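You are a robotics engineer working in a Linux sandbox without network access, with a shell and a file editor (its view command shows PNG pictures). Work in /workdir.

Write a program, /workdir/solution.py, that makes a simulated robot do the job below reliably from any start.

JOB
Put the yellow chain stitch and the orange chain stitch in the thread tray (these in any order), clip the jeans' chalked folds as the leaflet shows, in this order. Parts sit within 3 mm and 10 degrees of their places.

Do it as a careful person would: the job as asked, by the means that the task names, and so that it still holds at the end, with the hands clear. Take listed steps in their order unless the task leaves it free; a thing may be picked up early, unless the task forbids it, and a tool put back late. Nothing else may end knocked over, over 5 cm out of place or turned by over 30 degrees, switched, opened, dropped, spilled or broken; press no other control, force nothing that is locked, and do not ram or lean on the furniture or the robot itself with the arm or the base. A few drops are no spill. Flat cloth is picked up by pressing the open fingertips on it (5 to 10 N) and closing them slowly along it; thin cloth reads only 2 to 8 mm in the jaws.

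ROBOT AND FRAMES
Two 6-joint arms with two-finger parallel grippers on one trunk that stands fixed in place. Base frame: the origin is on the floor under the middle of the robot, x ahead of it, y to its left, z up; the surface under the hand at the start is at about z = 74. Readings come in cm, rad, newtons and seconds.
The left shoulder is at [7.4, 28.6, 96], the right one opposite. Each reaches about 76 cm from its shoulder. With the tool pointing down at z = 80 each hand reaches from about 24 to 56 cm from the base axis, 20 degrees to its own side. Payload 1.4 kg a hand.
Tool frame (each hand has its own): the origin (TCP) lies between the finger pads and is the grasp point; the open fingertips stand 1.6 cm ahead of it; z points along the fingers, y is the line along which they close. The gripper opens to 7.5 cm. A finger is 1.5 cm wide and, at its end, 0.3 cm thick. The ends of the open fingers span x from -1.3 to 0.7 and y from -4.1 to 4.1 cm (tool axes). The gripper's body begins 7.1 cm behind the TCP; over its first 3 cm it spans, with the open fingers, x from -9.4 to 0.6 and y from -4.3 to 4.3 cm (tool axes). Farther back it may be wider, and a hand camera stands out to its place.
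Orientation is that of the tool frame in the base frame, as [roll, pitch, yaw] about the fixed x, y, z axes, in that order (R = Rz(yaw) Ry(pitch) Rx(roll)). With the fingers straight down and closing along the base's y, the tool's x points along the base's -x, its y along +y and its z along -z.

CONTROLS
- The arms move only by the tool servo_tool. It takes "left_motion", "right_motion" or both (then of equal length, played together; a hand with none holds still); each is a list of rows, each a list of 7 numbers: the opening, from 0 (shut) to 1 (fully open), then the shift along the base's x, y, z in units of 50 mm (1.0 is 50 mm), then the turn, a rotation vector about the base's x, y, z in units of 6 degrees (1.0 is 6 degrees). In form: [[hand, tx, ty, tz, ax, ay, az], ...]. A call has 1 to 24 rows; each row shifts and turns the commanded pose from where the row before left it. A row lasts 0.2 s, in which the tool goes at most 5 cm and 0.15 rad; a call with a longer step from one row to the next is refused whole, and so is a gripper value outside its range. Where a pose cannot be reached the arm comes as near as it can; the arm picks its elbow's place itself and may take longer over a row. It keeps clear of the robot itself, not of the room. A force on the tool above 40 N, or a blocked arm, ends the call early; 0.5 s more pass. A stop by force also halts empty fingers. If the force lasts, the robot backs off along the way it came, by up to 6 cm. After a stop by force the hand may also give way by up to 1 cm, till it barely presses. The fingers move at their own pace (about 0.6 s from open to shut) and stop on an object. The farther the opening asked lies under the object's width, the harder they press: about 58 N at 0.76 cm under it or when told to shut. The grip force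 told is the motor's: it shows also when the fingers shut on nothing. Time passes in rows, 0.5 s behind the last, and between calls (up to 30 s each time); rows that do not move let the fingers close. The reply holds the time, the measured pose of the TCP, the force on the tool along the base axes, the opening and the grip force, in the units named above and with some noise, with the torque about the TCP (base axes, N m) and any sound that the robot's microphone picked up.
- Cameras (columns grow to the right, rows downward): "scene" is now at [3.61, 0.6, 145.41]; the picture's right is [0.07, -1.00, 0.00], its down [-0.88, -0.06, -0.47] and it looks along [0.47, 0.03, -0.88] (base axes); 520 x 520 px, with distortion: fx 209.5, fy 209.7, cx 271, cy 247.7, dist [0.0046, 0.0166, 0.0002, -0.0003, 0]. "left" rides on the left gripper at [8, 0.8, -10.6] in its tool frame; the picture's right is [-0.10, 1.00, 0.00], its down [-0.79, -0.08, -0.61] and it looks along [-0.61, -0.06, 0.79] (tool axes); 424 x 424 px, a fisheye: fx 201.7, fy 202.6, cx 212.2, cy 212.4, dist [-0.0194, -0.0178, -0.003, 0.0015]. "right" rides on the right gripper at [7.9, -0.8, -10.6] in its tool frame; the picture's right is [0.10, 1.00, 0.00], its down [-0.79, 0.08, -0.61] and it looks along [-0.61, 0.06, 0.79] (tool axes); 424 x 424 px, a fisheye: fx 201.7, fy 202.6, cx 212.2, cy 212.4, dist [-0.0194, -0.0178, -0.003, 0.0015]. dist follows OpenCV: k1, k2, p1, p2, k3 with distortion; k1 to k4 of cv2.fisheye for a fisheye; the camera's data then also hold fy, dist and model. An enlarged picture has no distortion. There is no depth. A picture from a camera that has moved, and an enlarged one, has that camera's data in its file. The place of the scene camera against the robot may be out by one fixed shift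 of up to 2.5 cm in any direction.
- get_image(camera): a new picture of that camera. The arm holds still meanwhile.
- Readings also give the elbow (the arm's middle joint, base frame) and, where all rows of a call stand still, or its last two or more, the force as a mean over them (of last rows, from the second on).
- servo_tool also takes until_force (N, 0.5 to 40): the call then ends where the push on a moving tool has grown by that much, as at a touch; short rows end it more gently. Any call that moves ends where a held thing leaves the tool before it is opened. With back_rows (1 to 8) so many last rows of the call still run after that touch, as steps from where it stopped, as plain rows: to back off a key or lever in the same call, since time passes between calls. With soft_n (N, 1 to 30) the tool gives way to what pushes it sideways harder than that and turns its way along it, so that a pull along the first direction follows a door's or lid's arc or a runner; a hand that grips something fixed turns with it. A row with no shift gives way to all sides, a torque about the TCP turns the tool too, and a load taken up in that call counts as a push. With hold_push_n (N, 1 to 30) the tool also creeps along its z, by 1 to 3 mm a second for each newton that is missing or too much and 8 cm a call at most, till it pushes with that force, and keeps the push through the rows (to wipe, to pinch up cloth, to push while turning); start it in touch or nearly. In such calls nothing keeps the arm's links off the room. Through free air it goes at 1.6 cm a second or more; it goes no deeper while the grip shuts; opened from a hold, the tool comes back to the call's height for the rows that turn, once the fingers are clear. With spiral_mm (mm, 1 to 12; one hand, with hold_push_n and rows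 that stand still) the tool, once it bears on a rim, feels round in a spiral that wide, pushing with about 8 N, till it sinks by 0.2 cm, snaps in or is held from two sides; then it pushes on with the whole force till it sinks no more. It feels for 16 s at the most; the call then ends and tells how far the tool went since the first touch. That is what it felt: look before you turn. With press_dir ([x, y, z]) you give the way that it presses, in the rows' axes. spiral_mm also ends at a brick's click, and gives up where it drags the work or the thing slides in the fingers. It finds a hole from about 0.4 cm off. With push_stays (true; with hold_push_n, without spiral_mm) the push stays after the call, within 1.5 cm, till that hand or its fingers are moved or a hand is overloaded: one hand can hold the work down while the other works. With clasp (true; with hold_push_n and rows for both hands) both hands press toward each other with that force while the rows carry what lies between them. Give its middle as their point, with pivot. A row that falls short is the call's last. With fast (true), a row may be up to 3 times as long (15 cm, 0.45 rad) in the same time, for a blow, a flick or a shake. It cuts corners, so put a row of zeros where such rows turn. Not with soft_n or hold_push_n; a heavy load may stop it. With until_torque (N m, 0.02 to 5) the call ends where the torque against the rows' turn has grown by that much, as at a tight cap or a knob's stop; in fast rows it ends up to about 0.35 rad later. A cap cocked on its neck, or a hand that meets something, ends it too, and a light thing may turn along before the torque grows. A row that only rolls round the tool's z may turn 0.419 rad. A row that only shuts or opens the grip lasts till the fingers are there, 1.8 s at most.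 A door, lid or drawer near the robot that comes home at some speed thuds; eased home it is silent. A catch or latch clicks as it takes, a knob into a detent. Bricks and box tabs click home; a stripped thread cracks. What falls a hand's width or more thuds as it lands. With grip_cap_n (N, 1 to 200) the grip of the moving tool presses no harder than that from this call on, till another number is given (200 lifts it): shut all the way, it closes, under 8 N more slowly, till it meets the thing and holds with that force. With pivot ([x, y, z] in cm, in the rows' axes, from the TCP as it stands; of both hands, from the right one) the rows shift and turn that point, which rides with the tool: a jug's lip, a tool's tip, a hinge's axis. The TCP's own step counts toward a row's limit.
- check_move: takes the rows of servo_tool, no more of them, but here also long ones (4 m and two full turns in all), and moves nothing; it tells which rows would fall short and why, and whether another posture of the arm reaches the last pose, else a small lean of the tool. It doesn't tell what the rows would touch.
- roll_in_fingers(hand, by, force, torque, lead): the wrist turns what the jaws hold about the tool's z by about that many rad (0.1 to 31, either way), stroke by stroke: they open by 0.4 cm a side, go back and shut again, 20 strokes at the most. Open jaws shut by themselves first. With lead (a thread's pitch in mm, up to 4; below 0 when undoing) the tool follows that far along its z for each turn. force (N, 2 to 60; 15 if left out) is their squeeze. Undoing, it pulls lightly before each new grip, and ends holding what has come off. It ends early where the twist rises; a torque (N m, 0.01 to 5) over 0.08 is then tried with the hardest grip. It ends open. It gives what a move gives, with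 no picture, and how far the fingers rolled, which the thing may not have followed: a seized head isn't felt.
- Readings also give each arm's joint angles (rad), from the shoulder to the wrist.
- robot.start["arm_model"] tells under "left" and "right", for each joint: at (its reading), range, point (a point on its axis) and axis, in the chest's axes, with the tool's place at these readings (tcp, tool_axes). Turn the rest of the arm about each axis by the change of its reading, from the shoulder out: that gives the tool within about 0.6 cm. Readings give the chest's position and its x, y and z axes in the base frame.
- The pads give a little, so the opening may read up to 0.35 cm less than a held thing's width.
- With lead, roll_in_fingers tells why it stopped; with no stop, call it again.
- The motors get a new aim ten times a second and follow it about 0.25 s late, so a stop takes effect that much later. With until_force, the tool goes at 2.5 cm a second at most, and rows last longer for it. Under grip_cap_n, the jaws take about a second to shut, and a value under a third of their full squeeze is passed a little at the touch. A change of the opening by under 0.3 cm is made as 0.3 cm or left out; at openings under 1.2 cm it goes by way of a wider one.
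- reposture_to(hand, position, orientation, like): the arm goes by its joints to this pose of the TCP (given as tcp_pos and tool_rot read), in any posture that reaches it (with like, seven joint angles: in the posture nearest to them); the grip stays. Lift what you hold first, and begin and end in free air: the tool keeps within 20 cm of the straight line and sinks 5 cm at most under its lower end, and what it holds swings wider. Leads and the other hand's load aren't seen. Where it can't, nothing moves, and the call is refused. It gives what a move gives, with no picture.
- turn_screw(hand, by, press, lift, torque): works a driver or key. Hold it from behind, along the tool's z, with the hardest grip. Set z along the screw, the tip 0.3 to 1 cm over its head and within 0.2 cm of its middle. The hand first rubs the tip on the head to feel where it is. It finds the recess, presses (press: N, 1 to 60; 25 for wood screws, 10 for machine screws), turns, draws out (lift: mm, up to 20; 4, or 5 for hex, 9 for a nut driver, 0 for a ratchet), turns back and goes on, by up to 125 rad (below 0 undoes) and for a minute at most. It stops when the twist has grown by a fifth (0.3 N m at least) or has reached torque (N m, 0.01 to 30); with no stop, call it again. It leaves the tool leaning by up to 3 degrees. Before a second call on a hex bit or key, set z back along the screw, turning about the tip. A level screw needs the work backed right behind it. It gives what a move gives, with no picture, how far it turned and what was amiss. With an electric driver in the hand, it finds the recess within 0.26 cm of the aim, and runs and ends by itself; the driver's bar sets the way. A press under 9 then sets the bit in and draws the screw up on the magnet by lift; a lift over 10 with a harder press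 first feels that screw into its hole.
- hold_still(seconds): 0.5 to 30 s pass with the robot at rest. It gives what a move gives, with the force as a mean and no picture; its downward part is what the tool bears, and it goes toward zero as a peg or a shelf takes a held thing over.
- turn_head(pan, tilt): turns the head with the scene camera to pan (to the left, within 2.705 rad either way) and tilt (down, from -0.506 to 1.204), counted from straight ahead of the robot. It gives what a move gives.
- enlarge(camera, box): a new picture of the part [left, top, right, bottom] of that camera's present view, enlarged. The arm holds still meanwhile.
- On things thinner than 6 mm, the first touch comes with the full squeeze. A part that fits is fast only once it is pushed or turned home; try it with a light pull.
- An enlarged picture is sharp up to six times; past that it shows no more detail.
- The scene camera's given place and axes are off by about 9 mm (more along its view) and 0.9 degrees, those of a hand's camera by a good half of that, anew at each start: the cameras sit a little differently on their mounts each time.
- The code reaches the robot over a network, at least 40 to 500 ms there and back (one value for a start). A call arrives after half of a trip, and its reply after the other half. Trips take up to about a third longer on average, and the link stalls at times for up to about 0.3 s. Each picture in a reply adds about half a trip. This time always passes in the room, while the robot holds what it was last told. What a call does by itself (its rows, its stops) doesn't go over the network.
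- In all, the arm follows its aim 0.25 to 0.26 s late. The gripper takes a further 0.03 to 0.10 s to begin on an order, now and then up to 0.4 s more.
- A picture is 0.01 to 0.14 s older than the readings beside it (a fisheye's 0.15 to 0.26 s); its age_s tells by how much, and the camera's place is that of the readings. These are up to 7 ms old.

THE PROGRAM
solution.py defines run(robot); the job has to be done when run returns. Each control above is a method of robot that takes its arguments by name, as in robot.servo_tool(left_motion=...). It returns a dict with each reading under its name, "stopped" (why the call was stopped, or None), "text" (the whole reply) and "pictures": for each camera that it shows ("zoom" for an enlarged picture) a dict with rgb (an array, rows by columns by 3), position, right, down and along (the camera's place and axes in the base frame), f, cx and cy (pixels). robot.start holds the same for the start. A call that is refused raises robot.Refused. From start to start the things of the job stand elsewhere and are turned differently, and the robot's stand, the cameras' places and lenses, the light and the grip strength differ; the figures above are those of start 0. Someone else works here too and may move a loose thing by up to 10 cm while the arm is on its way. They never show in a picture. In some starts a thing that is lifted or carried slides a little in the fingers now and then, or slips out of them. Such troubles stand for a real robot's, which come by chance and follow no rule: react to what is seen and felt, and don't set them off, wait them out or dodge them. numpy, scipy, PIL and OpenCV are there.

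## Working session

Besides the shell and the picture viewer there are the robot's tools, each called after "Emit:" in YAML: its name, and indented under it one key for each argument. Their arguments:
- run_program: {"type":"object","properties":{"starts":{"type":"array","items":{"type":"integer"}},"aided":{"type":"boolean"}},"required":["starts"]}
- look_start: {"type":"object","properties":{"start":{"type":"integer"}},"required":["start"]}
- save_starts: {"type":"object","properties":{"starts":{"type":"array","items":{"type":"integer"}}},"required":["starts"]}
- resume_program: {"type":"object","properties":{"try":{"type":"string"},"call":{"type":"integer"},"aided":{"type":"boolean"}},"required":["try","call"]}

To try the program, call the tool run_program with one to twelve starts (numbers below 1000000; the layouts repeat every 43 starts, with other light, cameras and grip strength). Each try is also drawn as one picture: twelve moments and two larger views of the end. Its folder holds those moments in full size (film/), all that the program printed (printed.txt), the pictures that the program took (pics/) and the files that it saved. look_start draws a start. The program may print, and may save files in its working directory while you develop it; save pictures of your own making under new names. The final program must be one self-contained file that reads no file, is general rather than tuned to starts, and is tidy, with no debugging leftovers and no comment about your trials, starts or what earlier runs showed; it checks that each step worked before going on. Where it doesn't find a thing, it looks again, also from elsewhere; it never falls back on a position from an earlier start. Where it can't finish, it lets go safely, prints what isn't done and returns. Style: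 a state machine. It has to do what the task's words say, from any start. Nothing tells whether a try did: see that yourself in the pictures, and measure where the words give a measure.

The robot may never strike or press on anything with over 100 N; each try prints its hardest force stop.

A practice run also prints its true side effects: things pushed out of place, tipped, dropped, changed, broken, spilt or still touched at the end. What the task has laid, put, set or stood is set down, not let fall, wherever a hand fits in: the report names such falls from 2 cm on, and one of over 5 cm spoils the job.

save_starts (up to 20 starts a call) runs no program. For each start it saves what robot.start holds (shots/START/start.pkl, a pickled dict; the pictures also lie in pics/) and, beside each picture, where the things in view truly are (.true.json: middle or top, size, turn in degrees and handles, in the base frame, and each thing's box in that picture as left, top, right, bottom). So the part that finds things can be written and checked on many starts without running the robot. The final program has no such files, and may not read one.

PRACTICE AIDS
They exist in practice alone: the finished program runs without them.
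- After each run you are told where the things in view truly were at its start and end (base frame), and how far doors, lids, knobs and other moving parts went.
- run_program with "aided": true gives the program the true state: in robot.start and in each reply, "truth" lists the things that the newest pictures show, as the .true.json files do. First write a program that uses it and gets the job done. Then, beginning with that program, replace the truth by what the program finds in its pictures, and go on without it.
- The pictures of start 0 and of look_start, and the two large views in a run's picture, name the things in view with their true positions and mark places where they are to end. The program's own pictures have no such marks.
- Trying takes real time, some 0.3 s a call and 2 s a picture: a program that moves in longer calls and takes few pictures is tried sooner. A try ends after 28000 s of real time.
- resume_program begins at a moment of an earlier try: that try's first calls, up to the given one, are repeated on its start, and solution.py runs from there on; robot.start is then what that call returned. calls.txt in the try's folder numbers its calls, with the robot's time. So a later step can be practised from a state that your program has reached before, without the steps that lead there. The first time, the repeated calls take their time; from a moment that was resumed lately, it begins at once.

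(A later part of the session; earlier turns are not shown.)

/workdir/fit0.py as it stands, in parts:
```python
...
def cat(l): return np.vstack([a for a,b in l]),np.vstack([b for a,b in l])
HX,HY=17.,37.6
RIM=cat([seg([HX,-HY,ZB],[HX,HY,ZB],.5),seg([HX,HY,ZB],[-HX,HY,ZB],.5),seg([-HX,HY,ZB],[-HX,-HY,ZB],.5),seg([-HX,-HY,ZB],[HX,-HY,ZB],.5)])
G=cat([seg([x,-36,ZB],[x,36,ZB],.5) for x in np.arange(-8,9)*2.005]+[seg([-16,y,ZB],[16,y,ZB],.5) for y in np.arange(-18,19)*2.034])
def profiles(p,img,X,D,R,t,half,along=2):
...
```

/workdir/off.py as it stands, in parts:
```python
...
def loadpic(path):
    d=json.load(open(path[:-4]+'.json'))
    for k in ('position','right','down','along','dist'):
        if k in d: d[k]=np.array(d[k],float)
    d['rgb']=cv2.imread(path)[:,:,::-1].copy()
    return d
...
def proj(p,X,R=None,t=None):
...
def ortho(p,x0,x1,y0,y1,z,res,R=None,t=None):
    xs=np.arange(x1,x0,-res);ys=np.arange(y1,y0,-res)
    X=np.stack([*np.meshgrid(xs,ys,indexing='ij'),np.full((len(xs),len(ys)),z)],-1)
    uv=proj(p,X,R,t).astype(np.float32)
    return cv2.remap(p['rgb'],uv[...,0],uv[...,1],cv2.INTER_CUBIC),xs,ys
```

View /workdir/m1.png

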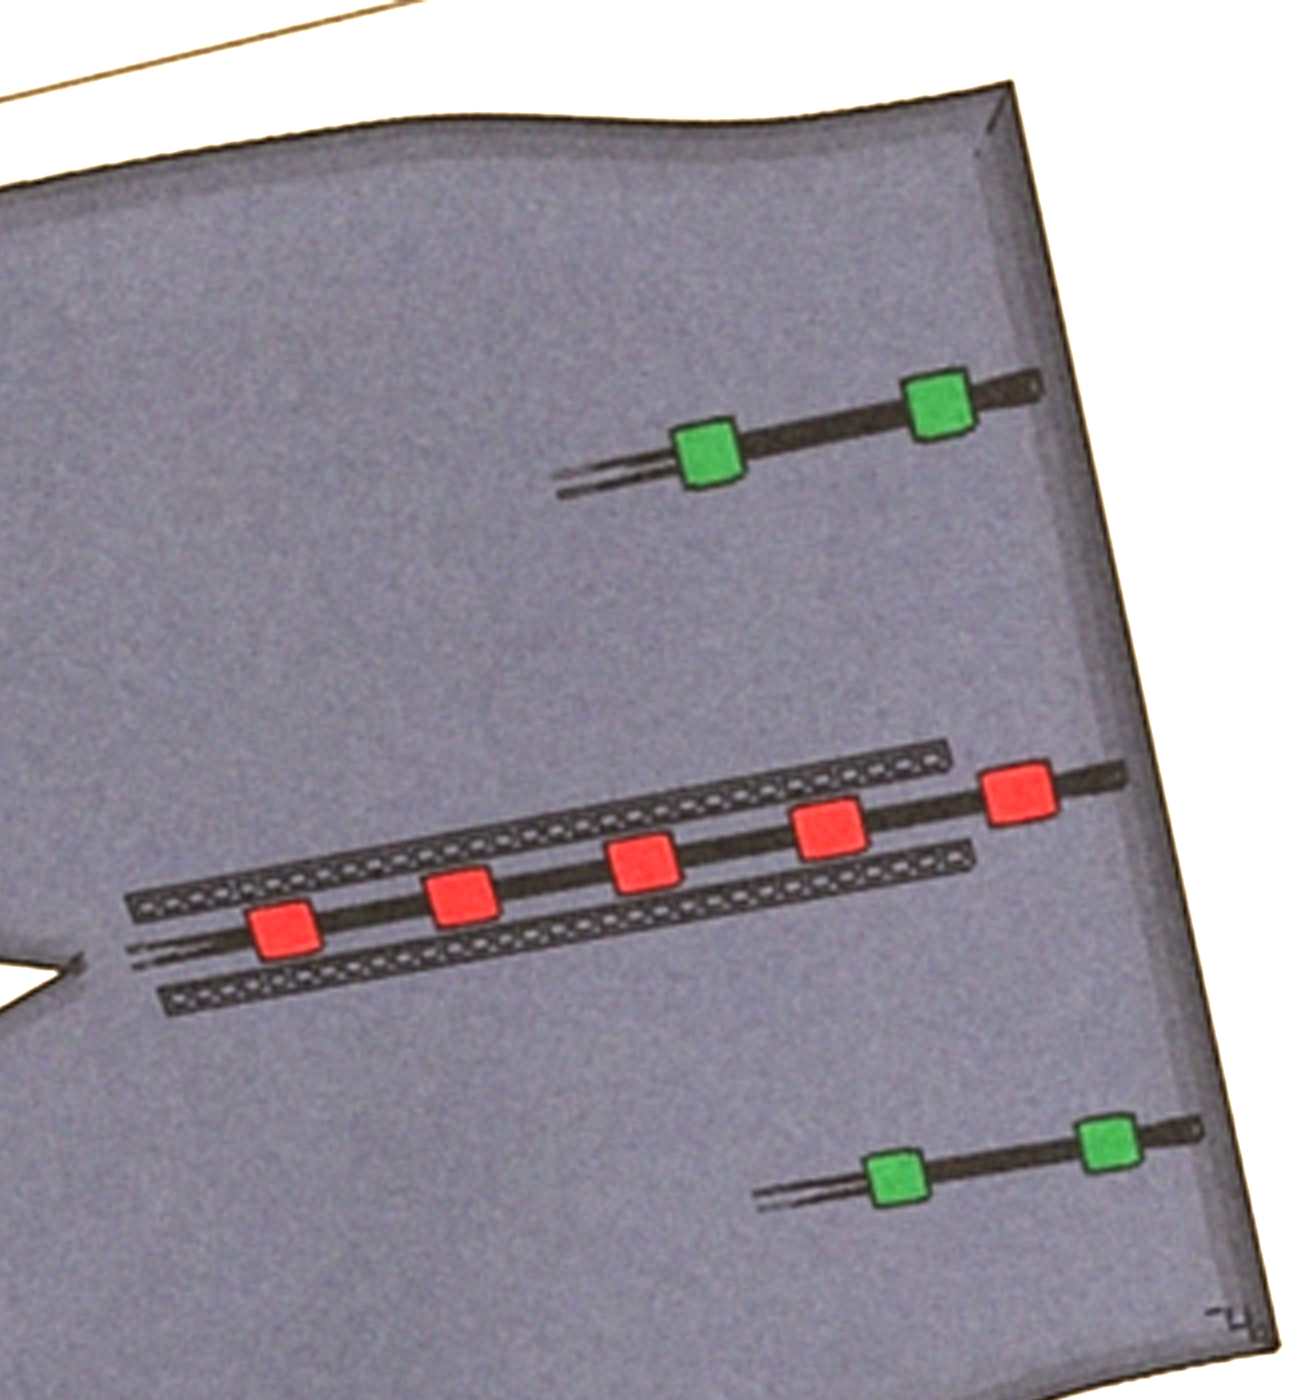

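```bash
cd /workdir; python3 - <<'E'
from off import *
from scipy.optimize import least_squares
p=loadpic('runs/010_start0/pics/003_zoom.png')
c4=lambda x,y:np.array([(x+400.5)/4-.5,(y+.5)/4-.5]); c2=lambda x,y:np.array([(x+.5)/2-.5,(y+.5)/2-.5])
reds=np.array([[354.36,198.01],[306.91,206.71],[260.47,215.44],[215.09,223.79],[170.85,232.07]])
gr=np.array([[334.46,100.89],[276.74,112.95],[376.69,285.38],[323.66,294.12]])
def model(z):
    y0,d,g1,g2,w,cx,c1,c2_,fe,de,hx,ho,dx=z
    X=[(0,y0-d*i) for i in range(5)]+[(-dx,g1),(-dx,g2),(dx,g1),(dx,g2),(-w,15),(w,15),(-cx,c1),(cx,c1),(-cx,c2_),(cx,c2_),(0,fe),(-dx,de),(dx,de),(-hx,-18),(hx,-18),(ho,-18)]
    return np.array(X)
U=np.vstack([reds,gr,c4(1010,84),c4(1277,1345),c4(947,756),c4(971,856),c4(129,909),c4(163,1002),c4(1123,774),c4(1040,383),c4(1200,1128),c2(56,462),c2(98,566),c2(195,801)])
W=np.r_[[5]*9,[2]*12]
z0=np.array([12.3,4.2,12.3,7.5,13.5,1.1,10.9,-8,14.5,14.5,2.5,15,8])
K=np.array([[p['f'],0,p['cx']],[0,p['f'],p['cy']],[0,0,1]])
X3=lambda z:np.c_[model(z),np.zeros(len(U))]
ok,rv,tv=cv2.solvePnP(X3(z0),U,K,None)
def f(v): return ((cv2.projectPoints(X3(v[6:]),v[:3],v[3:6],K,None)[0][:,0]-U)*W[:,None]).ravel()
s=least_squares(f,np.r_[rv.ravel(),tv.ravel(),z0]);print(s.x[6:].round(3),np.abs(s.fun).max())
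H=cv2.findHomography(model(z0),U)[0]
def g(v):
    q=np.c_[model(v[8:]),np.ones(len(U))]@np.r_[v[:8],1].reshape(3,3).T
    return np.r_[((q[:,:2]/q[:,2:]-U)*W[:,None]).ravel(),(v[-1]-8)*100]
s=least_squares(g,np.r_[H.ravel()[:8],z0],x_scale='jac');print(s.x[8:].round(3),np.abs(s.fun).max())
E
```

```text
[12.02  4.22 12.22  7.29 13.28  1.08 10.7  -8.22 14.31 14.33  2.47 14.84  7.88] 0.9452213815642381
[12.04  4.21 12.24  7.33 13.46  1.09 10.72 -8.18 14.31 14.33  2.52 15.14  8.  ] 0.8576932467371421
```

```bash
cd /workdir; python3 - <<'E'
from off import *
D=pickle.load(open('runs_004_start0_b.pkl','rb'))
for i,x in enumerate(D): print(i,x[0],x[1][-13:],x[4],x[3][:,2],x[8],x[9][:3].max().round(3))
import json
print(json.dumps(json.load(open(glob.glob('shots/0/*scene*.true.json')[0] if glob.glob('shots/0/*scene*.true.json') else glob.glob('shots/0/pics/*scene*.true.json')[0])))[:3000])
E
```

```text
0 left /003_left.png [  0.51  30.02 103.7 ] [-0.07 -0.57 -0.82] 1293 0.022
1 left /007_left.png [ 0.46 21.8  97.48] [-0.06 -0.58 -0.82] 1266 0.013
2 left /010_left.png [ 0.5  19.65 94.49] [-0.06 -0.58 -0.81] 1172 0.016
3 left /014_left.png [ 0.38 11.38 94.43] [-0.05 -0.58 -0.81] 491 0.017
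4 left /017_left.png [ 0.36  3.17 94.35] [-0.05 -0.58 -0.81] 318 0.032
5 left /021_left.png [ 0.3   7.15 92.73] [-0.06 -0.86 -0.5 ] 291 0.047
6 left /024_left.png [ 8.09 15.48 94.56] [-0.06 -0.58 -0.81] 862 0.018
7 left /028_left.png [-7.3  15.48 94.26] [-0.05 -0.58 -0.81] 535 0.021
8 left /031_left.png [-7.23 23.09 91.04] [-0.06 -0.81 -0.58] 853 0.011
9 left /035_left.png [-8.18 12.35 93.74] [ 0.62 -0.06 -0.78] 952 0.014
10 left /038_left.png [-4.15 10.42 89.41] [ 0.89 -0.05 -0.45] 481 0.029
11 left /042_left.png [-11.85   4.36  89.1 ] [ 0.9  -0.06 -0.44] 403 0.052
12 left /045_left.png [-7.78 18.   91.71] [ 0.56 -0.62 -0.55] 826 0.01
13 left /049_left.png [-1.63 27.18 91.64] [ 0.48 -0.55 -0.68] 859 0.013
14 left /052_left.png [-3.7  15.47 90.95] [ 0.68  0.32 -0.65] 720 0.019
15 left /056_left.png [-3.39  4.71 93.24] [ 0.29  0.58 -0.76] 745 0.022
16 left /059_left.png [-2.84 30.62 95.05] [ 0.62 -0.04 -0.79] 774 0.025
17 left /063_left.png [-12.1    9.18 106.22] [ 0.51 -0.35 -0.78] 1646 0.02
18 right 068_right.png [ -2.28 -26.8  103.13] [ 0.58  0.05 -0.82] 1567 0.025
19 right 071_right.png [-12.49 -26.6   94.82] [ 0.56  0.04 -0.83] 1203 0.015
20 right 075_right.png [ -5.76 -26.6   91.46] [ 0.81  0.05 -0.58] 1114 0.012
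21 right 078_right.png [  0.3  -26.67  89.16] [ 0.9   0.05 -0.43] 739 0.015
22 right 082_right.png [ -3.39 -38.63  94.26] [ 0.24  0.56 -0.79] 1493 0.011
23 right 086_right.png [ -3.73 -24.43  94.75] [ 0.29 -0.49 -0.82] 1737 0.015
24 right 089_right.png [  1.77 -18.43  94.18] [-0.13 -0.6  -0.79] 1519 0.013
25 right 092_right.png [  2.71 -18.61  94.3 ] [-0.19 -0.58 -0.79] 1498 0.013
26 right 096_right.png [  2.7  -18.47  94.44] [-0.19 -0.58 -0.79] 1502 0.013
27 right 099_right.png [  2.87 -18.17  96.51] [-0.19 -0.27 -0.94] 1217 0.016
28 right 103_right.png [  2.95 -17.15  96.54] [-0.19 -0.23 -0.95] 1083 0.018
29 right 106_right.png [  1.04 -17.18  96.31] [-0.19 -0.25 -0.95] 1051 0.016
30 right 109_right.png [  1.07 -17.17  96.4 ] [-0.19 -0.25 -0.95] 1048 0.017
31 right 113_right.png [  0.04 -21.26 103.61] [-0.04 -0.37 -0.93] 1524 0.025
{"time_s": 0.0, "things": [{"name": "yellow chain stitch", "centre": [39.1, 11.1, 77.5], "corners": [[37.2, 22.6, 75.0], [39.4, -1.8, 77.8], [39.4, -1.8, 77.8], [37.2, 22.6, 75.0]], "top_z": 77.9}, {"name": "tray", "top": [40.5, 36.0, 75.3], "size": [25.6, 11.4], "yaw": 0.0}, {"name": "orange chain stitch", "centre": [41.9, 11.1, 77.5], "corners": [[41.6, -1.8, 77.8], [41.6, -1.8, 77.8], [43.8, 22.6, 75.0], [43.8, 22.6, 75.0]], "top_z": 77.9}, {"name": "red fold clip", "centre": [30.5, -19.0, 77.2], "size": [1.5, 1.1, 4.6], "yaw": 0.0, "tilt": 0, "foot_top_z": [74.9, 79.5], "box": [328, 273, 335, 282]}, {"name": "red fold clip", "centre": [35.5, -19.0, 77.2], "size": [1.5, 1.1, 4.6], "yaw": 0.0, "tilt": 0, "foot_top_z": [74.9, 79.5], "box": [327, 259, 334, 268]}, {"name": "red fold clip", "centre": [40.5, -19.0, 77.2], "size": [1.5, 1.1, 4.6], "yaw": 0.0, "tilt": 0, "foot_top_z": [74.9, 79.5], "box": [326, 246, 333, 255]}, {"name": "red fold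 clip", "centre": [45.5, -19.0, 77.2], "size": [1.5, 1.1, 4.6], "yaw": 0.0, "tilt": 0, "foot_top_z": [74.9, 79.5], "box": [326, 233, 332, 243]}, {"name": "red fold clip", "centre": [50.5, -19.0, 77.2], "size": [1.5, 1.1, 4.6], "yaw": 0.0, "tilt": 0, "foot_top_z": [74.9, 79.5], "box": [326, 222, 331, 232]}, {"name": "green dart clip", "centre": [36.1, -32.9, 74.6], "size": [1.3, 1.1, 3.6], "yaw": 22.0, "tilt": 90, "foot_top_z": [74.0, 75.1], "box": [364, 265, 374, 272]}, {"name": "green dart clip", "centre": [27.4, -29.3, 76.7], "size": [1.3, 1.1, 3.6], "yaw": 57.0, "tilt": 0, "foot_top_z": [74.9, 78.5], "box": [359, 286, 368, 294]}, {"name": "green dart clip", "centre": [37.9, -23.7, 76.7], "size": [1.3, 1.1, 3.6], "yaw": -175.0, "tilt": 0, "foot_top_z": [74.9, 78.5], "box": [340, 255, 347, 263]}, {"name": "green dart clip", "centre": [39.3, -34.8, 75.8], "size": [1.3, 1.1, 3.6], "yaw": -157.0, "tilt": 0, "foot_top_z": [74.0, 77.6], "box": [370, 255, 378, 263]}, {"name": "jeans on the padded form", "centre": [40.5, 4.5, 77.2], "size": [33.0, 30.7, 4.7], "yaw": -90.0, "tilt": 0, "foot_top_z": [74.9, 79.6], "box": [211, 215, 309, 292]}, {"name": "unpicking board", "centre": [40.5, 6.0, 75.0], "size": [74.0, 34.0, 2.1], "yaw": -90.0, "tilt": 0, "foot_top_z": [74.0, 76.1], "box": [145, 207, 368, 304]}, {"name": "thread tray", "centre": [40.5, 36.0, 76.0], "size": [26.2, 12.0, 2.2], "yaw": 0.0, "tilt": 0, "foot_top_z": [74.9, 77.1], "box": [150, 211, 203, 277]}]}
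```

```bash
cd /workdir; cat ba0.py | head -60; cat > ov.py <<'E'
from off import *
def box(c,s,yaw=0):
    c=np.array(c,float);s=np.array(s)/2;R=Rot.from_euler('z',yaw,degrees=True).as_matrix()
    V=[c+R@(s*np.array([a,b,d])) for a in(-1,1) for b in(-1,1) for d in(-1,1)]
    return [(V[i],V[j]) for i in range(8) for j in range(i) if bin(i^j).count('1')==1]
def draw(p,R,t,segs,k=3,col=(0,255,255),im=None):
    if im is None: im=cv2.resize(p['rgb'][:,:,::-1],None,fx=k,fy=k,interpolation=cv2.INTER_CUBIC)
    for a,b in segs:
        X=np.linspace(a,b,20);uv=(proj(p,X,R,t)+.5)*k-.5
        if np.abs(uv).max()<1e4: cv2.polylines(im,[np.round(uv*16).astype(np.int32)],False,col,1,cv2.LINE_AA,4)
    return im
E
python3 - <<'E'
from ov import *
D=pickle.load(open('runs_004_start0_b.pkl','rb'))
S=sum([box([x,-25,77.2],[1.5,1.1,4.6]) for x in(-10,-5,0,5,10)],[])+box([0,30,76],[26.2,12,2.2])+box([-2.6,-29.7,76.7],[1.3,1.1,3.6],-175)+box([-13.1,-35.3,76.7],[1.3,1.1,3.6],57)
ims=[]
for i in(0,18,19,22):
    x=D[i];ims.append(draw(loadpic(x[2]),x[3],x[4],S,2))
cv2.imwrite('m1.png',np.vstack([np.hstack(ims[:2]),np.hstack(ims[2:])]))
E
```

```text
from fit0 import *
import fit0
gx=np.arange(-16,17,2.);gy=np.arange(-36,37,2.)
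D=[list(x) for r in('runs_004_start0_b.pkl','runs_004_start3_b.pkl') for x in pickle.load(open(r,'rb')) if x[8]>550]
P=[[loadpic(x[1]),loadpic(x[2])] for x in D]
for it in range(4):
    fit0.G=cat([seg([x,-36,ZB],[x,36,ZB],.5) for x in gx]+[seg([-16,y,ZB],[16,y,ZB],.5) for y in gy])
    n=len(gx)+len(gy);H=np.eye(n)/.5**2;g=np.zeros(n);st=[];cnt=np.zeros(n)
    for x,ps in zip(D,P):
        R,t=x[3],x[4];Js=[];es=[];Ws=[]
        for p in ps[1:]:
          for f in(rim_obs,grid_obs):
            X,uv,nn,w=f(p,R,t,2.5)
            if not len(X):continue
            F=lambda R,t,X=X:((proj(p,X,R,t)-uv)*nn).sum(1)
            e=F(R,t);J=np.zeros((len(e),6+n));J[:,:6]=np.stack([(F(R,t+1e-3*v)-e)/1e-3 for v in np.eye(3)]+[(F(Rot.from_rotvec(1e-4*v).as_matrix()@R,t)-e)/1e-4 for v in np.eye(3)],1)
            if f is grid_obs:
                for i,Xi in enumerate(X):
                    a=np.abs(gx-Xi[0]).argmin();b=np.abs(gy-Xi[1]).argmin()
                    if gx[a]==Xi[0]: J[i,6+a]=-J[i,0];cnt[a]+=1
                    elif gy[b]==Xi[1]: J[i,6+len(gx)+b]=-J[i,1];cnt[len(gx)+b]+=1
            s=.7 if it<2 else .4
            Js.append(J);es.append(e);Ws.append(w/(1+(e/s)**2)**2/s**2)
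        J,e,W=np.vstack(Js),np.concatenate(es),np.concatenate(Ws)
        h=J.T@(J*W[:,None]);b=-J.T@(W*e);h[:6,:6]+=np.diag([4]*3+[1e4]*3);A=np.linalg.inv(h[:6,:6])
        H+=h[6:,6:]-h[6:,:6]@A@h[:6,6:];g+=b[6:]-h[6:,:6]@A@b[:6];st.append((A,b[:6],h[:6,6:]))
    d=np.linalg.solve(H,g);gx+=d[:len(gx)];gy+=d[len(gx):]
    for x,(A,b,h) in zip(D,st):
        u=A@(b-h@d);x[4]=x[4]+u[:3];x[3]=Rot.from_rotvec(u[3:]).as_matrix()@x[3]
np.set_printoptions(precision=3)
print(gx,np.diff(gx));print(gy,np.diff(gy),cnt.astype(int))
pickle.dump(D,open('ba0.pkl','wb'))
```

View /workdir/m1.png

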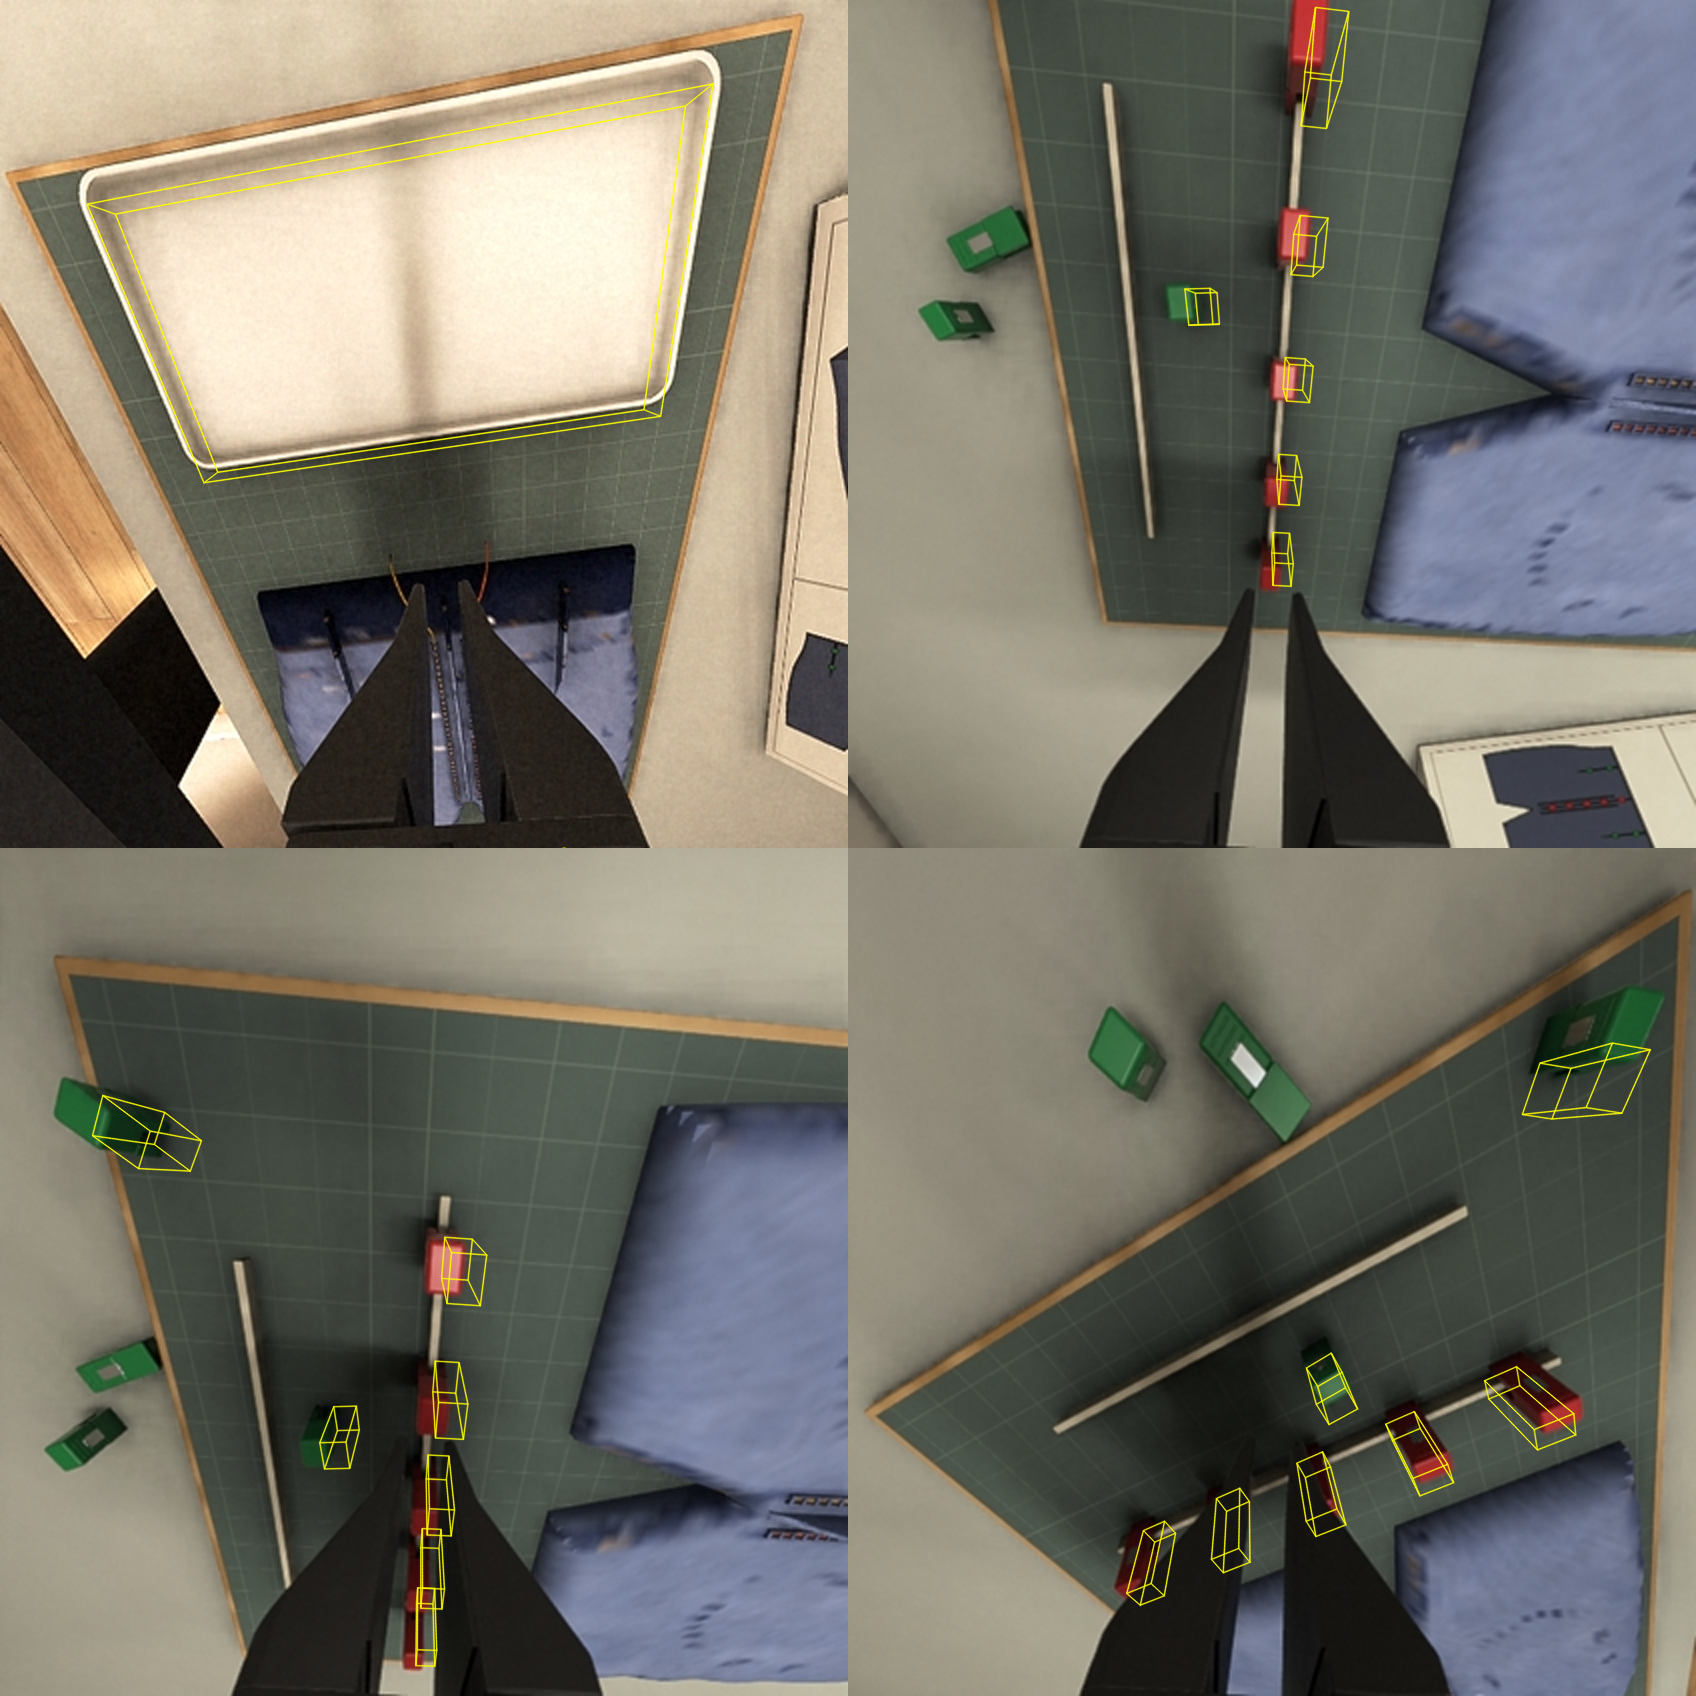

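```bash
cd /workdir; sed -i 's/^HX,HY=17.,37.6/HX,HY=16.5,36.5/; s/np.arange(-8,9)\*2.005/np.arange(-8,9)*1.946/; s/np.arange(-18,19)\*2.034/np.arange(-18,19)*1.974/; s/seg(\[x,-36,ZB\],\[x,36,ZB\]/seg([x,-35.5,ZB],[x,35.5,ZB]/; s/seg(\[-16,y,ZB\],\[16,y,ZB\]/seg([-15.5,y,ZB],[15.5,y,ZB]/' fit0.py
python3 - <<'E'
import pickle,numpy as np
for s in(0,3):
    D=[list(x) for x in pickle.load(open(f'runs_004_start{s}_b.pkl','rb'))]
    for x in D: x[4]=(x[4]-[0,0,74.9])*33/34+[0,0,74.9]
    pickle.dump(D,open(f'runs_004_start{s}.pkl','wb'))
E
time python3 cal0.py
python3 - <<'E'
from ov import *
D=pickle.load(open('runs_004_start0_b.pkl','rb'))
S=sum([box([x,-25,77.2],[1.5,1.1,4.6]) for x in(-10,-5,0,5,10)],[])+box([0,30,76],[26.2,12,2.2])+box([-2.6,-29.7,76.7],[1.3,1.1,3.6],-175)+box([-13.1,-35.3,76.7],[1.3,1.1,3.6],57)+box([-1.2,-40.8,75.8],[1.3,1.1,3.6],-157)
ims=[]
for i in(0,18,19,22):
    x=D[i];ims.append(draw(loadpic(x[2]),x[3],x[4],S,2))
cv2.imwrite('m1.png',np.vstack([np.hstack(ims[:2]),np.hstack(ims[2:])]))
E
```

```text
fk err [0.06 0.06 0.09]
left q [ 0.89 -0.83  0.12 -0.84  2.42 -0.87] eye [-0.25 -0.52  0.27] [0.08 0.08 0.27] k deg/Nm [-0.    0.05  0.15  0.17  0.26  0.  ] base [ 0.05 -0.19 -0.01] [ 0.06 -0.29 -0.  ]
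/003_left [ 0.07 -0.03  0.   -0.29  0.1  -0.  ] 1248 [ 0.    7.6   5.13  0.16 -0.07 -0.  ]
/007_left [ 0.05 -0.01 -0.   -0.07  0.11  0.03] 1240 [ 0.    8.37  4.85  0.14 -0.06 -0.  ]
/010_left [ 0.04 -0.03 -0.04  0.1   0.08  0.08] 1131 [ 0.    8.71  4.67  0.15 -0.06 -0.  ]
/014_left [ 0.03  0.   -0.02  0.07 -0.02  0.05] 479 [ 0.    9.79  4.87  0.14 -0.05 -0.  ]
/017_left [ 0.    0.02  0.04  0.25 -0.15  0.01] 305 [ 0.   11.17  5.1   0.13 -0.04 -0.  ]
/021_left [-0.02  0.06  0.    0.16 -0.21  0.06] 279 [ 0.    9.76  5.38  0.56  0.13 -0.  ]
/024_left [ 0.01  0.01 -0.   -0.03  0.13  0.05] 837 [ 0.   11.01  5.08  0.14 -0.06 -0.  ]
/028_left [-0.14 -0.05 -0.01  0.1  -0.55  0.01] 517 [ 0.    7.59  4.46  0.12 -0.05 -0.  ]
/031_left [-0.01 -0.02  0.02  0.13 -0.06  0.09] 825 [ 0.    6.12  4.53  0.36  0.11 -0.  ]
/035_left [-0.02 -0.   -0.02 -0.15 -0.1  -0.14] 922 [ 0.    9.34  4.75  0.11  0.02 -0.  ]
/038_left [ 0.02  0.05  0.08 -0.14  0.02 -0.05] 472 [ 0.    9.45  5.28  0.78 -0.05 -0.  ]
/042_left [ 0.04  0.13 -0.12  0.13 -0.11 -0.26] 411 [ 0.    8.34  5.06  0.73 -0.08 -0.  ]
/045_left [ 0.02 -0.06  0.04  0.04 -0.04 -0.02] 815 [ 0.    7.86  5.05  0.64  0.05 -0.  ]
/049_left [-0.02  0.04  0.02 -0.24 -0.03  0.09] 832 [ 0.    9.32  4.91  0.36  0.02 -0.  ]
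/052_left [-0.06 -0.08 -0.   -0.06  0.06 -0.17] 694 [ 0.    9.38  4.91  0.37 -0.01 -0.  ]
/056_left [ 0.1   0.1   0.   -0.06  0.25  0.06] 721 [0.   8.37 4.62 0.16 0.06 0.  ]
/059_left [-0.08 -0.09 -0.01 -0.23 -0.09  0.1 ] 758 [ 0.   10.29  4.99  0.11 -0.01  0.  ]
/063_left [-0.09 -0.06 -0.02  0.08 -0.23 -0.05] 1594 [ 0.    8.75  5.19  0.11  0.   -0.  ]
fk err [0.06 0.05 0.05]
right q [-0.97  2.95 -1.18  2.58 -1.67  0.92] eye [-0.16  0.22  0.47] [-0.18 -0.42 -0.36] k deg/Nm [-0.   -0.11 -0.09  0.3   0.04  0.02] base [ 0.46 -0.18 -0.04] [-0.05  0.02 -0.  ]
068_right [-0.03 -0.06  0.03  0.01 -0.03 -0.05] 1533 [ 0.   10.51  5.2   0.13  0.02 -0.  ]
071_right [ 0.08 -0.13 -0.03 -0.1  -0.16 -0.09] 1172 [ 0.    7.97  4.57  0.1   0.02 -0.  ]
075_right [-0.01  0.01 -0.02  0.01  0.04  0.25] 1085 [ 0.    8.86  5.23  0.67 -0.03  0.  ]
078_right [ 0.03  0.11 -0.02 -0.1   0.21  0.29] 727 [ 0.    9.88  5.53  0.93 -0.05  0.  ]
082_right [ 0.04 -0.05 -0.04  0.   -0.15 -0.06] 1481 [ 0.    8.59  4.7   0.13 -0.04 -0.  ]
086_right [-0.    0.24  0.02 -0.04  0.01  0.16] 1670 [0.   8.31 4.65 0.13 0.06 0.  ]
089_right [-0.01 -0.04  0.01 -0.01 -0.04 -0.1 ] 1463 [0.   7.69 4.61 0.19 0.06 0.  ]
092_right [-0.03 -0.06  0.01 -0.01 -0.08 -0.09] 1462 [0.   7.59 4.62 0.2  0.06 0.  ]
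096_right [-0.02 -0.09 -0.    0.02 -0.08 -0.1 ] 1448 [0.   7.61 4.63 0.2  0.06 0.  ]
099_right [-0.07  0.18 -0.   -0.04  0.08  0.17] 1204 [0.   7.61 4.48 0.32 0.24 0.01]
103_right [ 0.05 -0.02  0.01 -0.07  0.09 -0.05] 1050 [0.   7.7  4.45 0.34 0.26 0.01]
106_right [ 0.02 -0.04 -0.01  0.    0.01 -0.06] 1027 [0.   7.24 4.35 0.32 0.26 0.01]
109_right [-0.03 -0.   -0.02  0.01 -0.01  0.  ] 1014 [0.   7.26 4.36 0.32 0.26 0.01]
113_right [ 0.13  0.13  0.08 -0.04  0.15  0.01] 1457 [ 0.    9.55  4.56 -0.43  0.15  0.02]
fk err [0.07 0.05 0.07]
left q [ 1.23 -3.57 -1.14 -0.73  0.42  6.08] eye [-0.64  0.74  0.49] [ 0.15  0.07 -0.57] k deg/Nm [-0.    0.13  0.51 -0.17 -0.21 -0.  ] base [-0.84 -0.13 -0.23] [ 0.17 -0.21 -0.  ]
/004_left [ 0.11 -0.04  0.15 -0.25  0.12  0.06] 985 [ 0.    9.29  5.2   0.15 -0.06 -0.  ]
/007_left [ 0.02 -0.08  0.07  0.    0.03 -0.  ] 997 [ 0.   10.16  5.08  0.15 -0.06 -0.  ]
/011_left [-0.01 -0.03  0.05  0.15  0.05  0.09] 976 [ 0.   10.47  4.98  0.14 -0.06 -0.  ]
/014_left [ 0.03 -0.07 -0.02  0.05 -0.2  -0.02] 460 [ 0.   11.65  5.18  0.15 -0.05  0.  ]
/018_left [ 0.31  0.66 -0.92 -1.3   0.07 -0.29] 118 [ 0.   12.67  5.08  0.09 -0.04 -0.  ]
/021_left [ 0.02 -0.14 -0.41 -0.04 -0.33  0.61] 115 [ 0.   11.1   5.48  0.52  0.14 -0.  ]
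/025_left [-0.19  0.26 -0.04 -0.18 -0.07  0.07] 822 [ 0.   12.52  5.21  0.16 -0.06  0.  ]
/028_left [-0.06 -0.27  0.04  0.35  0.26  0.08] 876 [ 0.    8.88  4.58  0.09 -0.05 -0.  ]
/032_left [-0.13  0.06 -0.11  0.42 -0.16  0.01] 693 [0.   7.62 4.7  0.38 0.12 0.  ]
/035_left [ 0.2   0.    0.1  -0.33 -0.05 -0.08] 722 [ 0.   10.78  5.01  0.12  0.02  0.  ]
/039_left [-0.03  0.2  -0.21  0.1  -0.19 -0.03] 444 [ 0.   10.88  5.53  0.78 -0.05 -0.  ]
/043_left [-0.02  0.04 -0.36  0.37 -0.12 -0.44] 410 [ 0.    9.8   5.29  0.73 -0.08  0.  ]
/046_left [-0.44 -0.91 -0.09  0.25 -0.14 -0.08] 829 [0.   9.32 5.25 0.65 0.04 0.  ]
/050_left [-0.6  -0.72 -0.07 -0.34 -0.24  0.03] 619 [ 0.   10.7   5.18  0.37  0.02  0.  ]
/053_left [ 0.55 -0.26  0.02 -0.33 -0.18 -0.21] 660 [ 0.   10.77  5.18  0.36 -0.02 -0.  ]
/057_left [-0.06  0.06  0.13 -0.19  0.06  0.13] 569 [0.   9.85 4.86 0.16 0.06 0.  ]
/061_left [-0.27  0.12  0.02 -0.41 -0.46  0.2 ] 602 [ 0.   11.56  5.16  0.12 -0.01  0.  ]
/064_left [-0.16  0.25  0.01  0.04 -0.3  -0.05] 1308 [ 0.   10.35  5.14  0.12  0.   -0.  ]
fk err [0.06 0.07 0.05]
right q [ 0.14 -0.63  0.52 -1.29 -0.05 -3.48] eye [-0.12 -0.23  0.03] [-0.13  0.33  0.18] k deg/Nm [0.   0.01 0.05 0.34 0.14 0.  ] base [-0.25  0.06 -0.17] [-0.01 -0.01  0.  ]
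069_right [-0.15 -0.13 -0.06  0.07 -0.11 -0.09] 1349 [ 0.   11.48  5.07  0.11  0.01 -0.  ]
073_right [ 0.11 -0.05  0.04 -0.02  0.07 -0.12] 1213 [ 0.    8.8   4.71  0.1   0.01 -0.  ]
076_right [ 0.01  0.05  0.02 -0.07 -0.03  0.12] 1011 [ 0.    9.69  5.37  0.69 -0.01 -0.  ]
080_right [-0.01  0.04  0.   -0.09 -0.02  0.1 ] 704 [ 0.   10.74  5.7   0.95 -0.02 -0.  ]
083_right [ 0.02  0.   -0.02  0.02 -0.06 -0.08] 1266 [ 0.    9.5   4.85  0.13 -0.05 -0.  ]
087_right [-0.05  0.11  0.05  0.02  0.09  0.16] 1374 [0.   9.47 4.84 0.13 0.06 0.  ]
091_right [-0.03 -0.03  0.   -0.01  0.08 -0.05] 1127 [0.   8.72 4.76 0.17 0.06 0.  ]
095_right [-0.01  0.    0.02 -0.    0.04 -0.08] 1234 [0.   8.44 4.77 0.19 0.06 0.  ]
098_right [ 0.   -0.01 -0.   -0.05  0.03 -0.1 ] 1203 [0.   8.43 4.76 0.2  0.06 0.  ]
102_right [-0.02  0.08 -0.01 -0.02 -0.    0.1 ] 1004 [0.   8.48 4.58 0.21 0.24 0.01]
105_right [ 0.03 -0.09 -0.03 -0.02 -0.05 -0.11] 937 [0.   8.53 4.59 0.25 0.27 0.01]
108_right [ 0.01 -0.06 -0.01  0.01 -0.1  -0.1 ] 866 [0.   7.82 4.42 0.23 0.26 0.01]
112_right [-0.03  0.02 -0.02  0.02 -0.09 -0.  ] 861 [0.   7.82 4.42 0.23 0.26 0.01]
115_right [ 0.03  0.04 -0.03  0.08 -0.08  0.06] 1184 [ 0.    9.84  4.58 -0.44  0.16  0.02]
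real	0m45.723s
user	0m44.660s
sys	0m3.022s
```

View /workdir/m1.png

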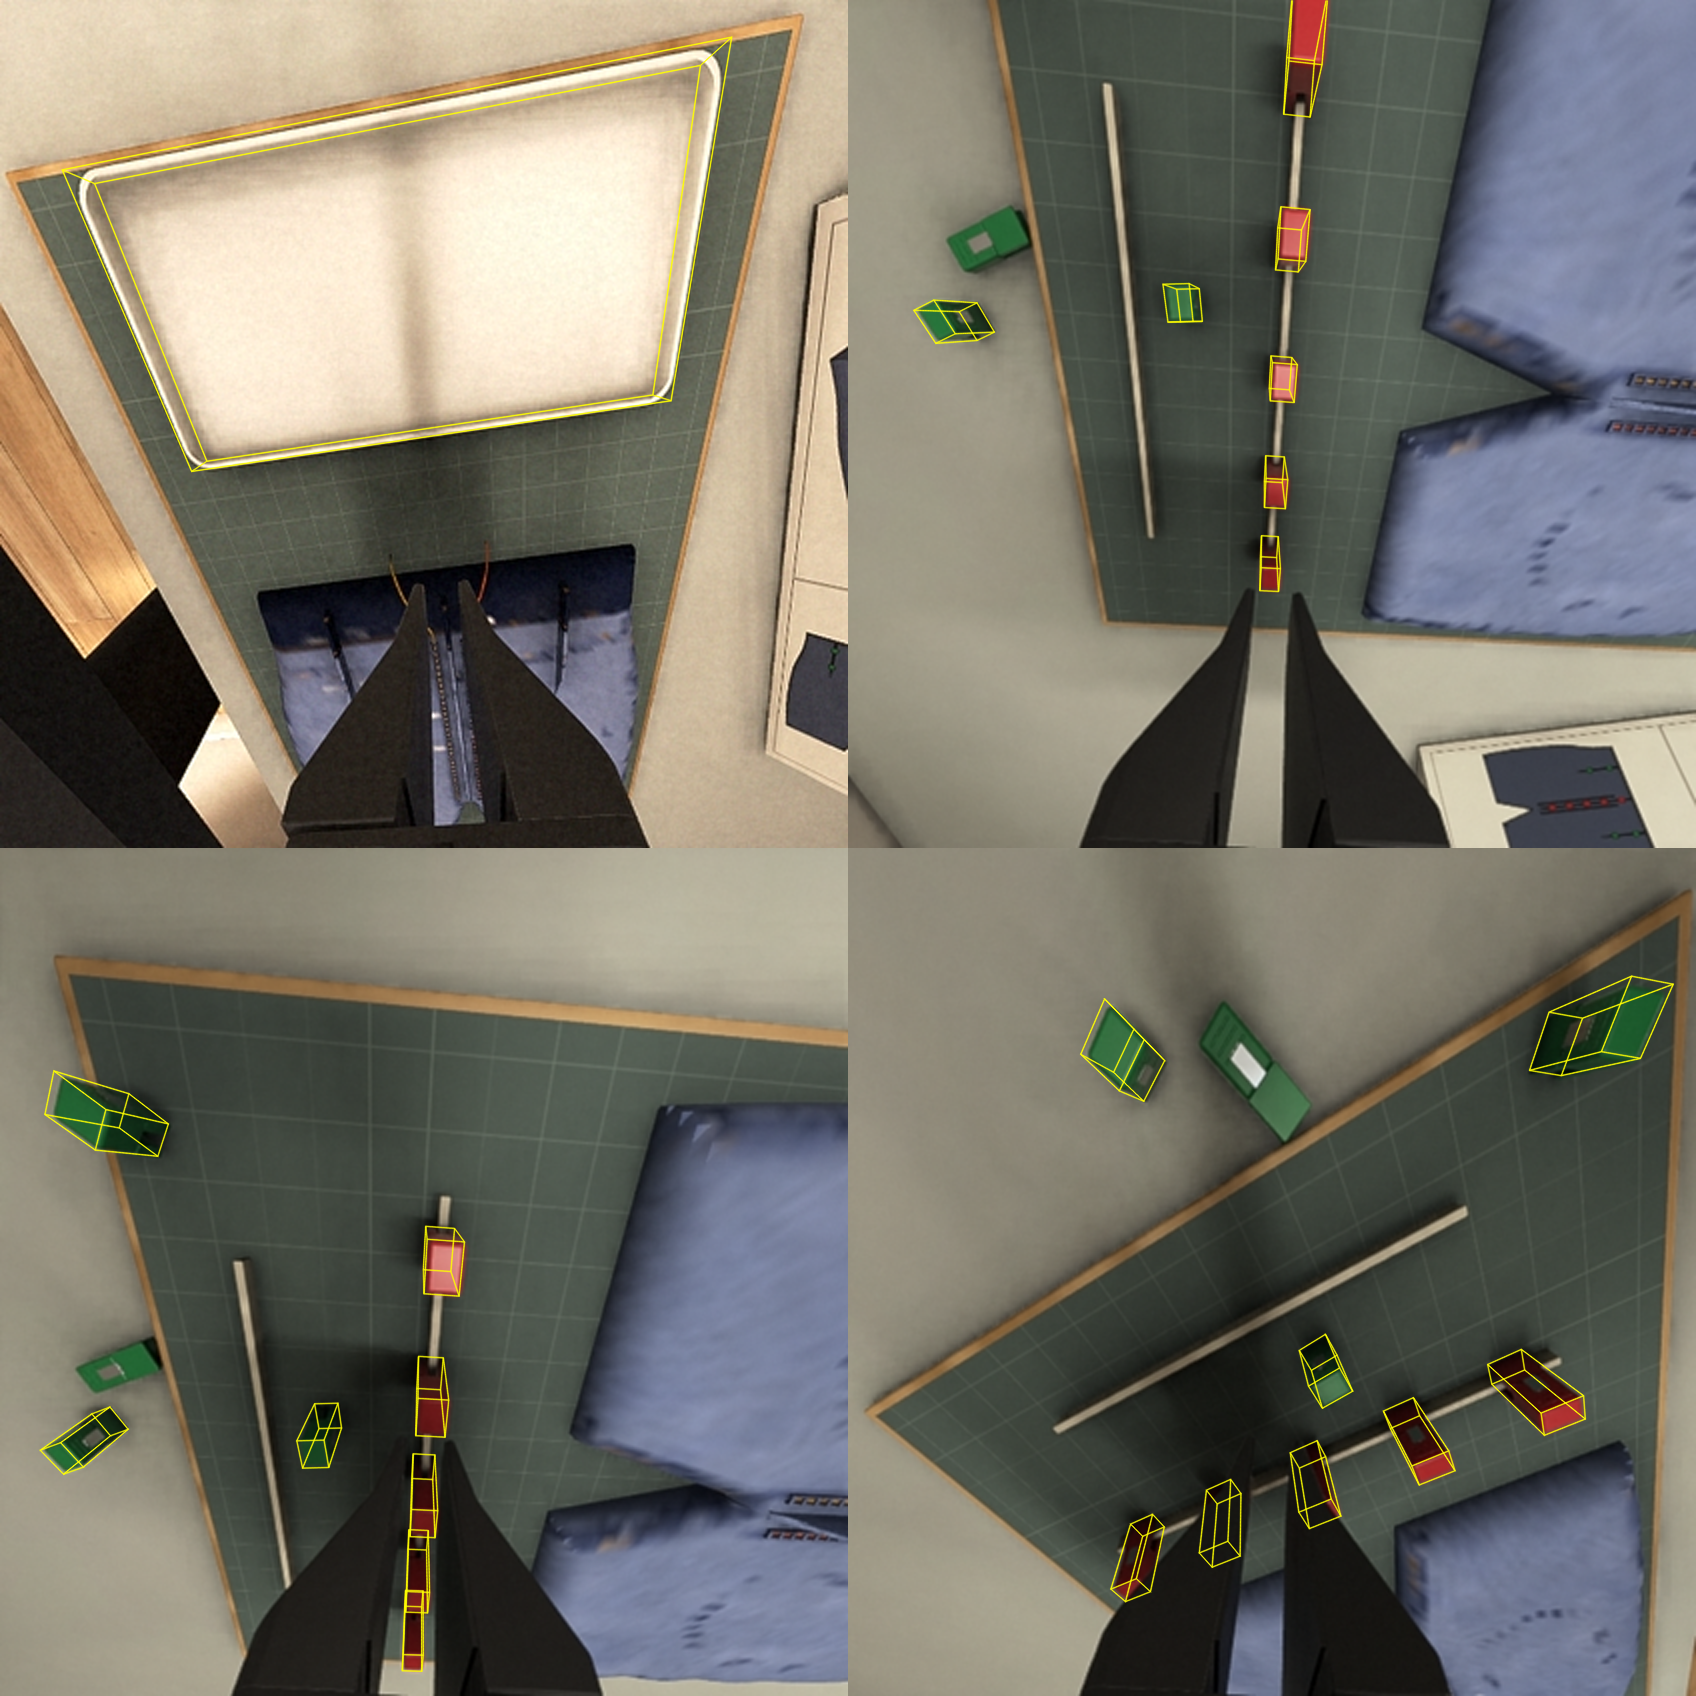

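```bash
cd /workdir; cat >> ov.py <<'E'
def orthogrid(p,R,t,x0,x1,y0,y1,z,res,gain=1.,step=1):
    im,xs,ys=ortho(p,x0,x1,y0,y1,z,res,R,t);im=np.clip(im[:,:,::-1]*gain,0,255).astype(np.uint8).copy()
    for x in np.arange(np.ceil(x0),x1,step):
        r=int(round((x1-x)/res));cv2.line(im,(0,r),(12,r),(0,255,255),1);cv2.putText(im,'%g'%x,(14,r+4),0,.4,(0,255,255),1)
    for y in np.arange(np.ceil(y0),y1,step):
        c=int(round((y1-y)/res));cv2.line(im,(c,0),(c,12),(0,255,255),1);cv2.putText(im,'%g'%y,(c-5,24),0,.4,(0,255,255),1)
        for x in np.arange(np.ceil(x0),x1,step): im[min(int(round((x1-x)/res)),len(im)-1),min(c,im.shape[1]-1)]=(0,255,255)
    return im
E
python3 - <<'E'
from ov import *
D=pickle.load(open('runs_004_start0_b.pkl','rb'))
ims=[]
for i in(2,9,3,15):
    x=D[i];ims.append(orthogrid(loadpic(x[2]),x[3],x[4],-10.5,10.5,-10,17,77.7,1/32,1.8))
cv2.imwrite('m1.png',np.vstack([np.hstack(ims[:2]),np.hstack(ims[2:])]))
E
```

```text
(no output)
```

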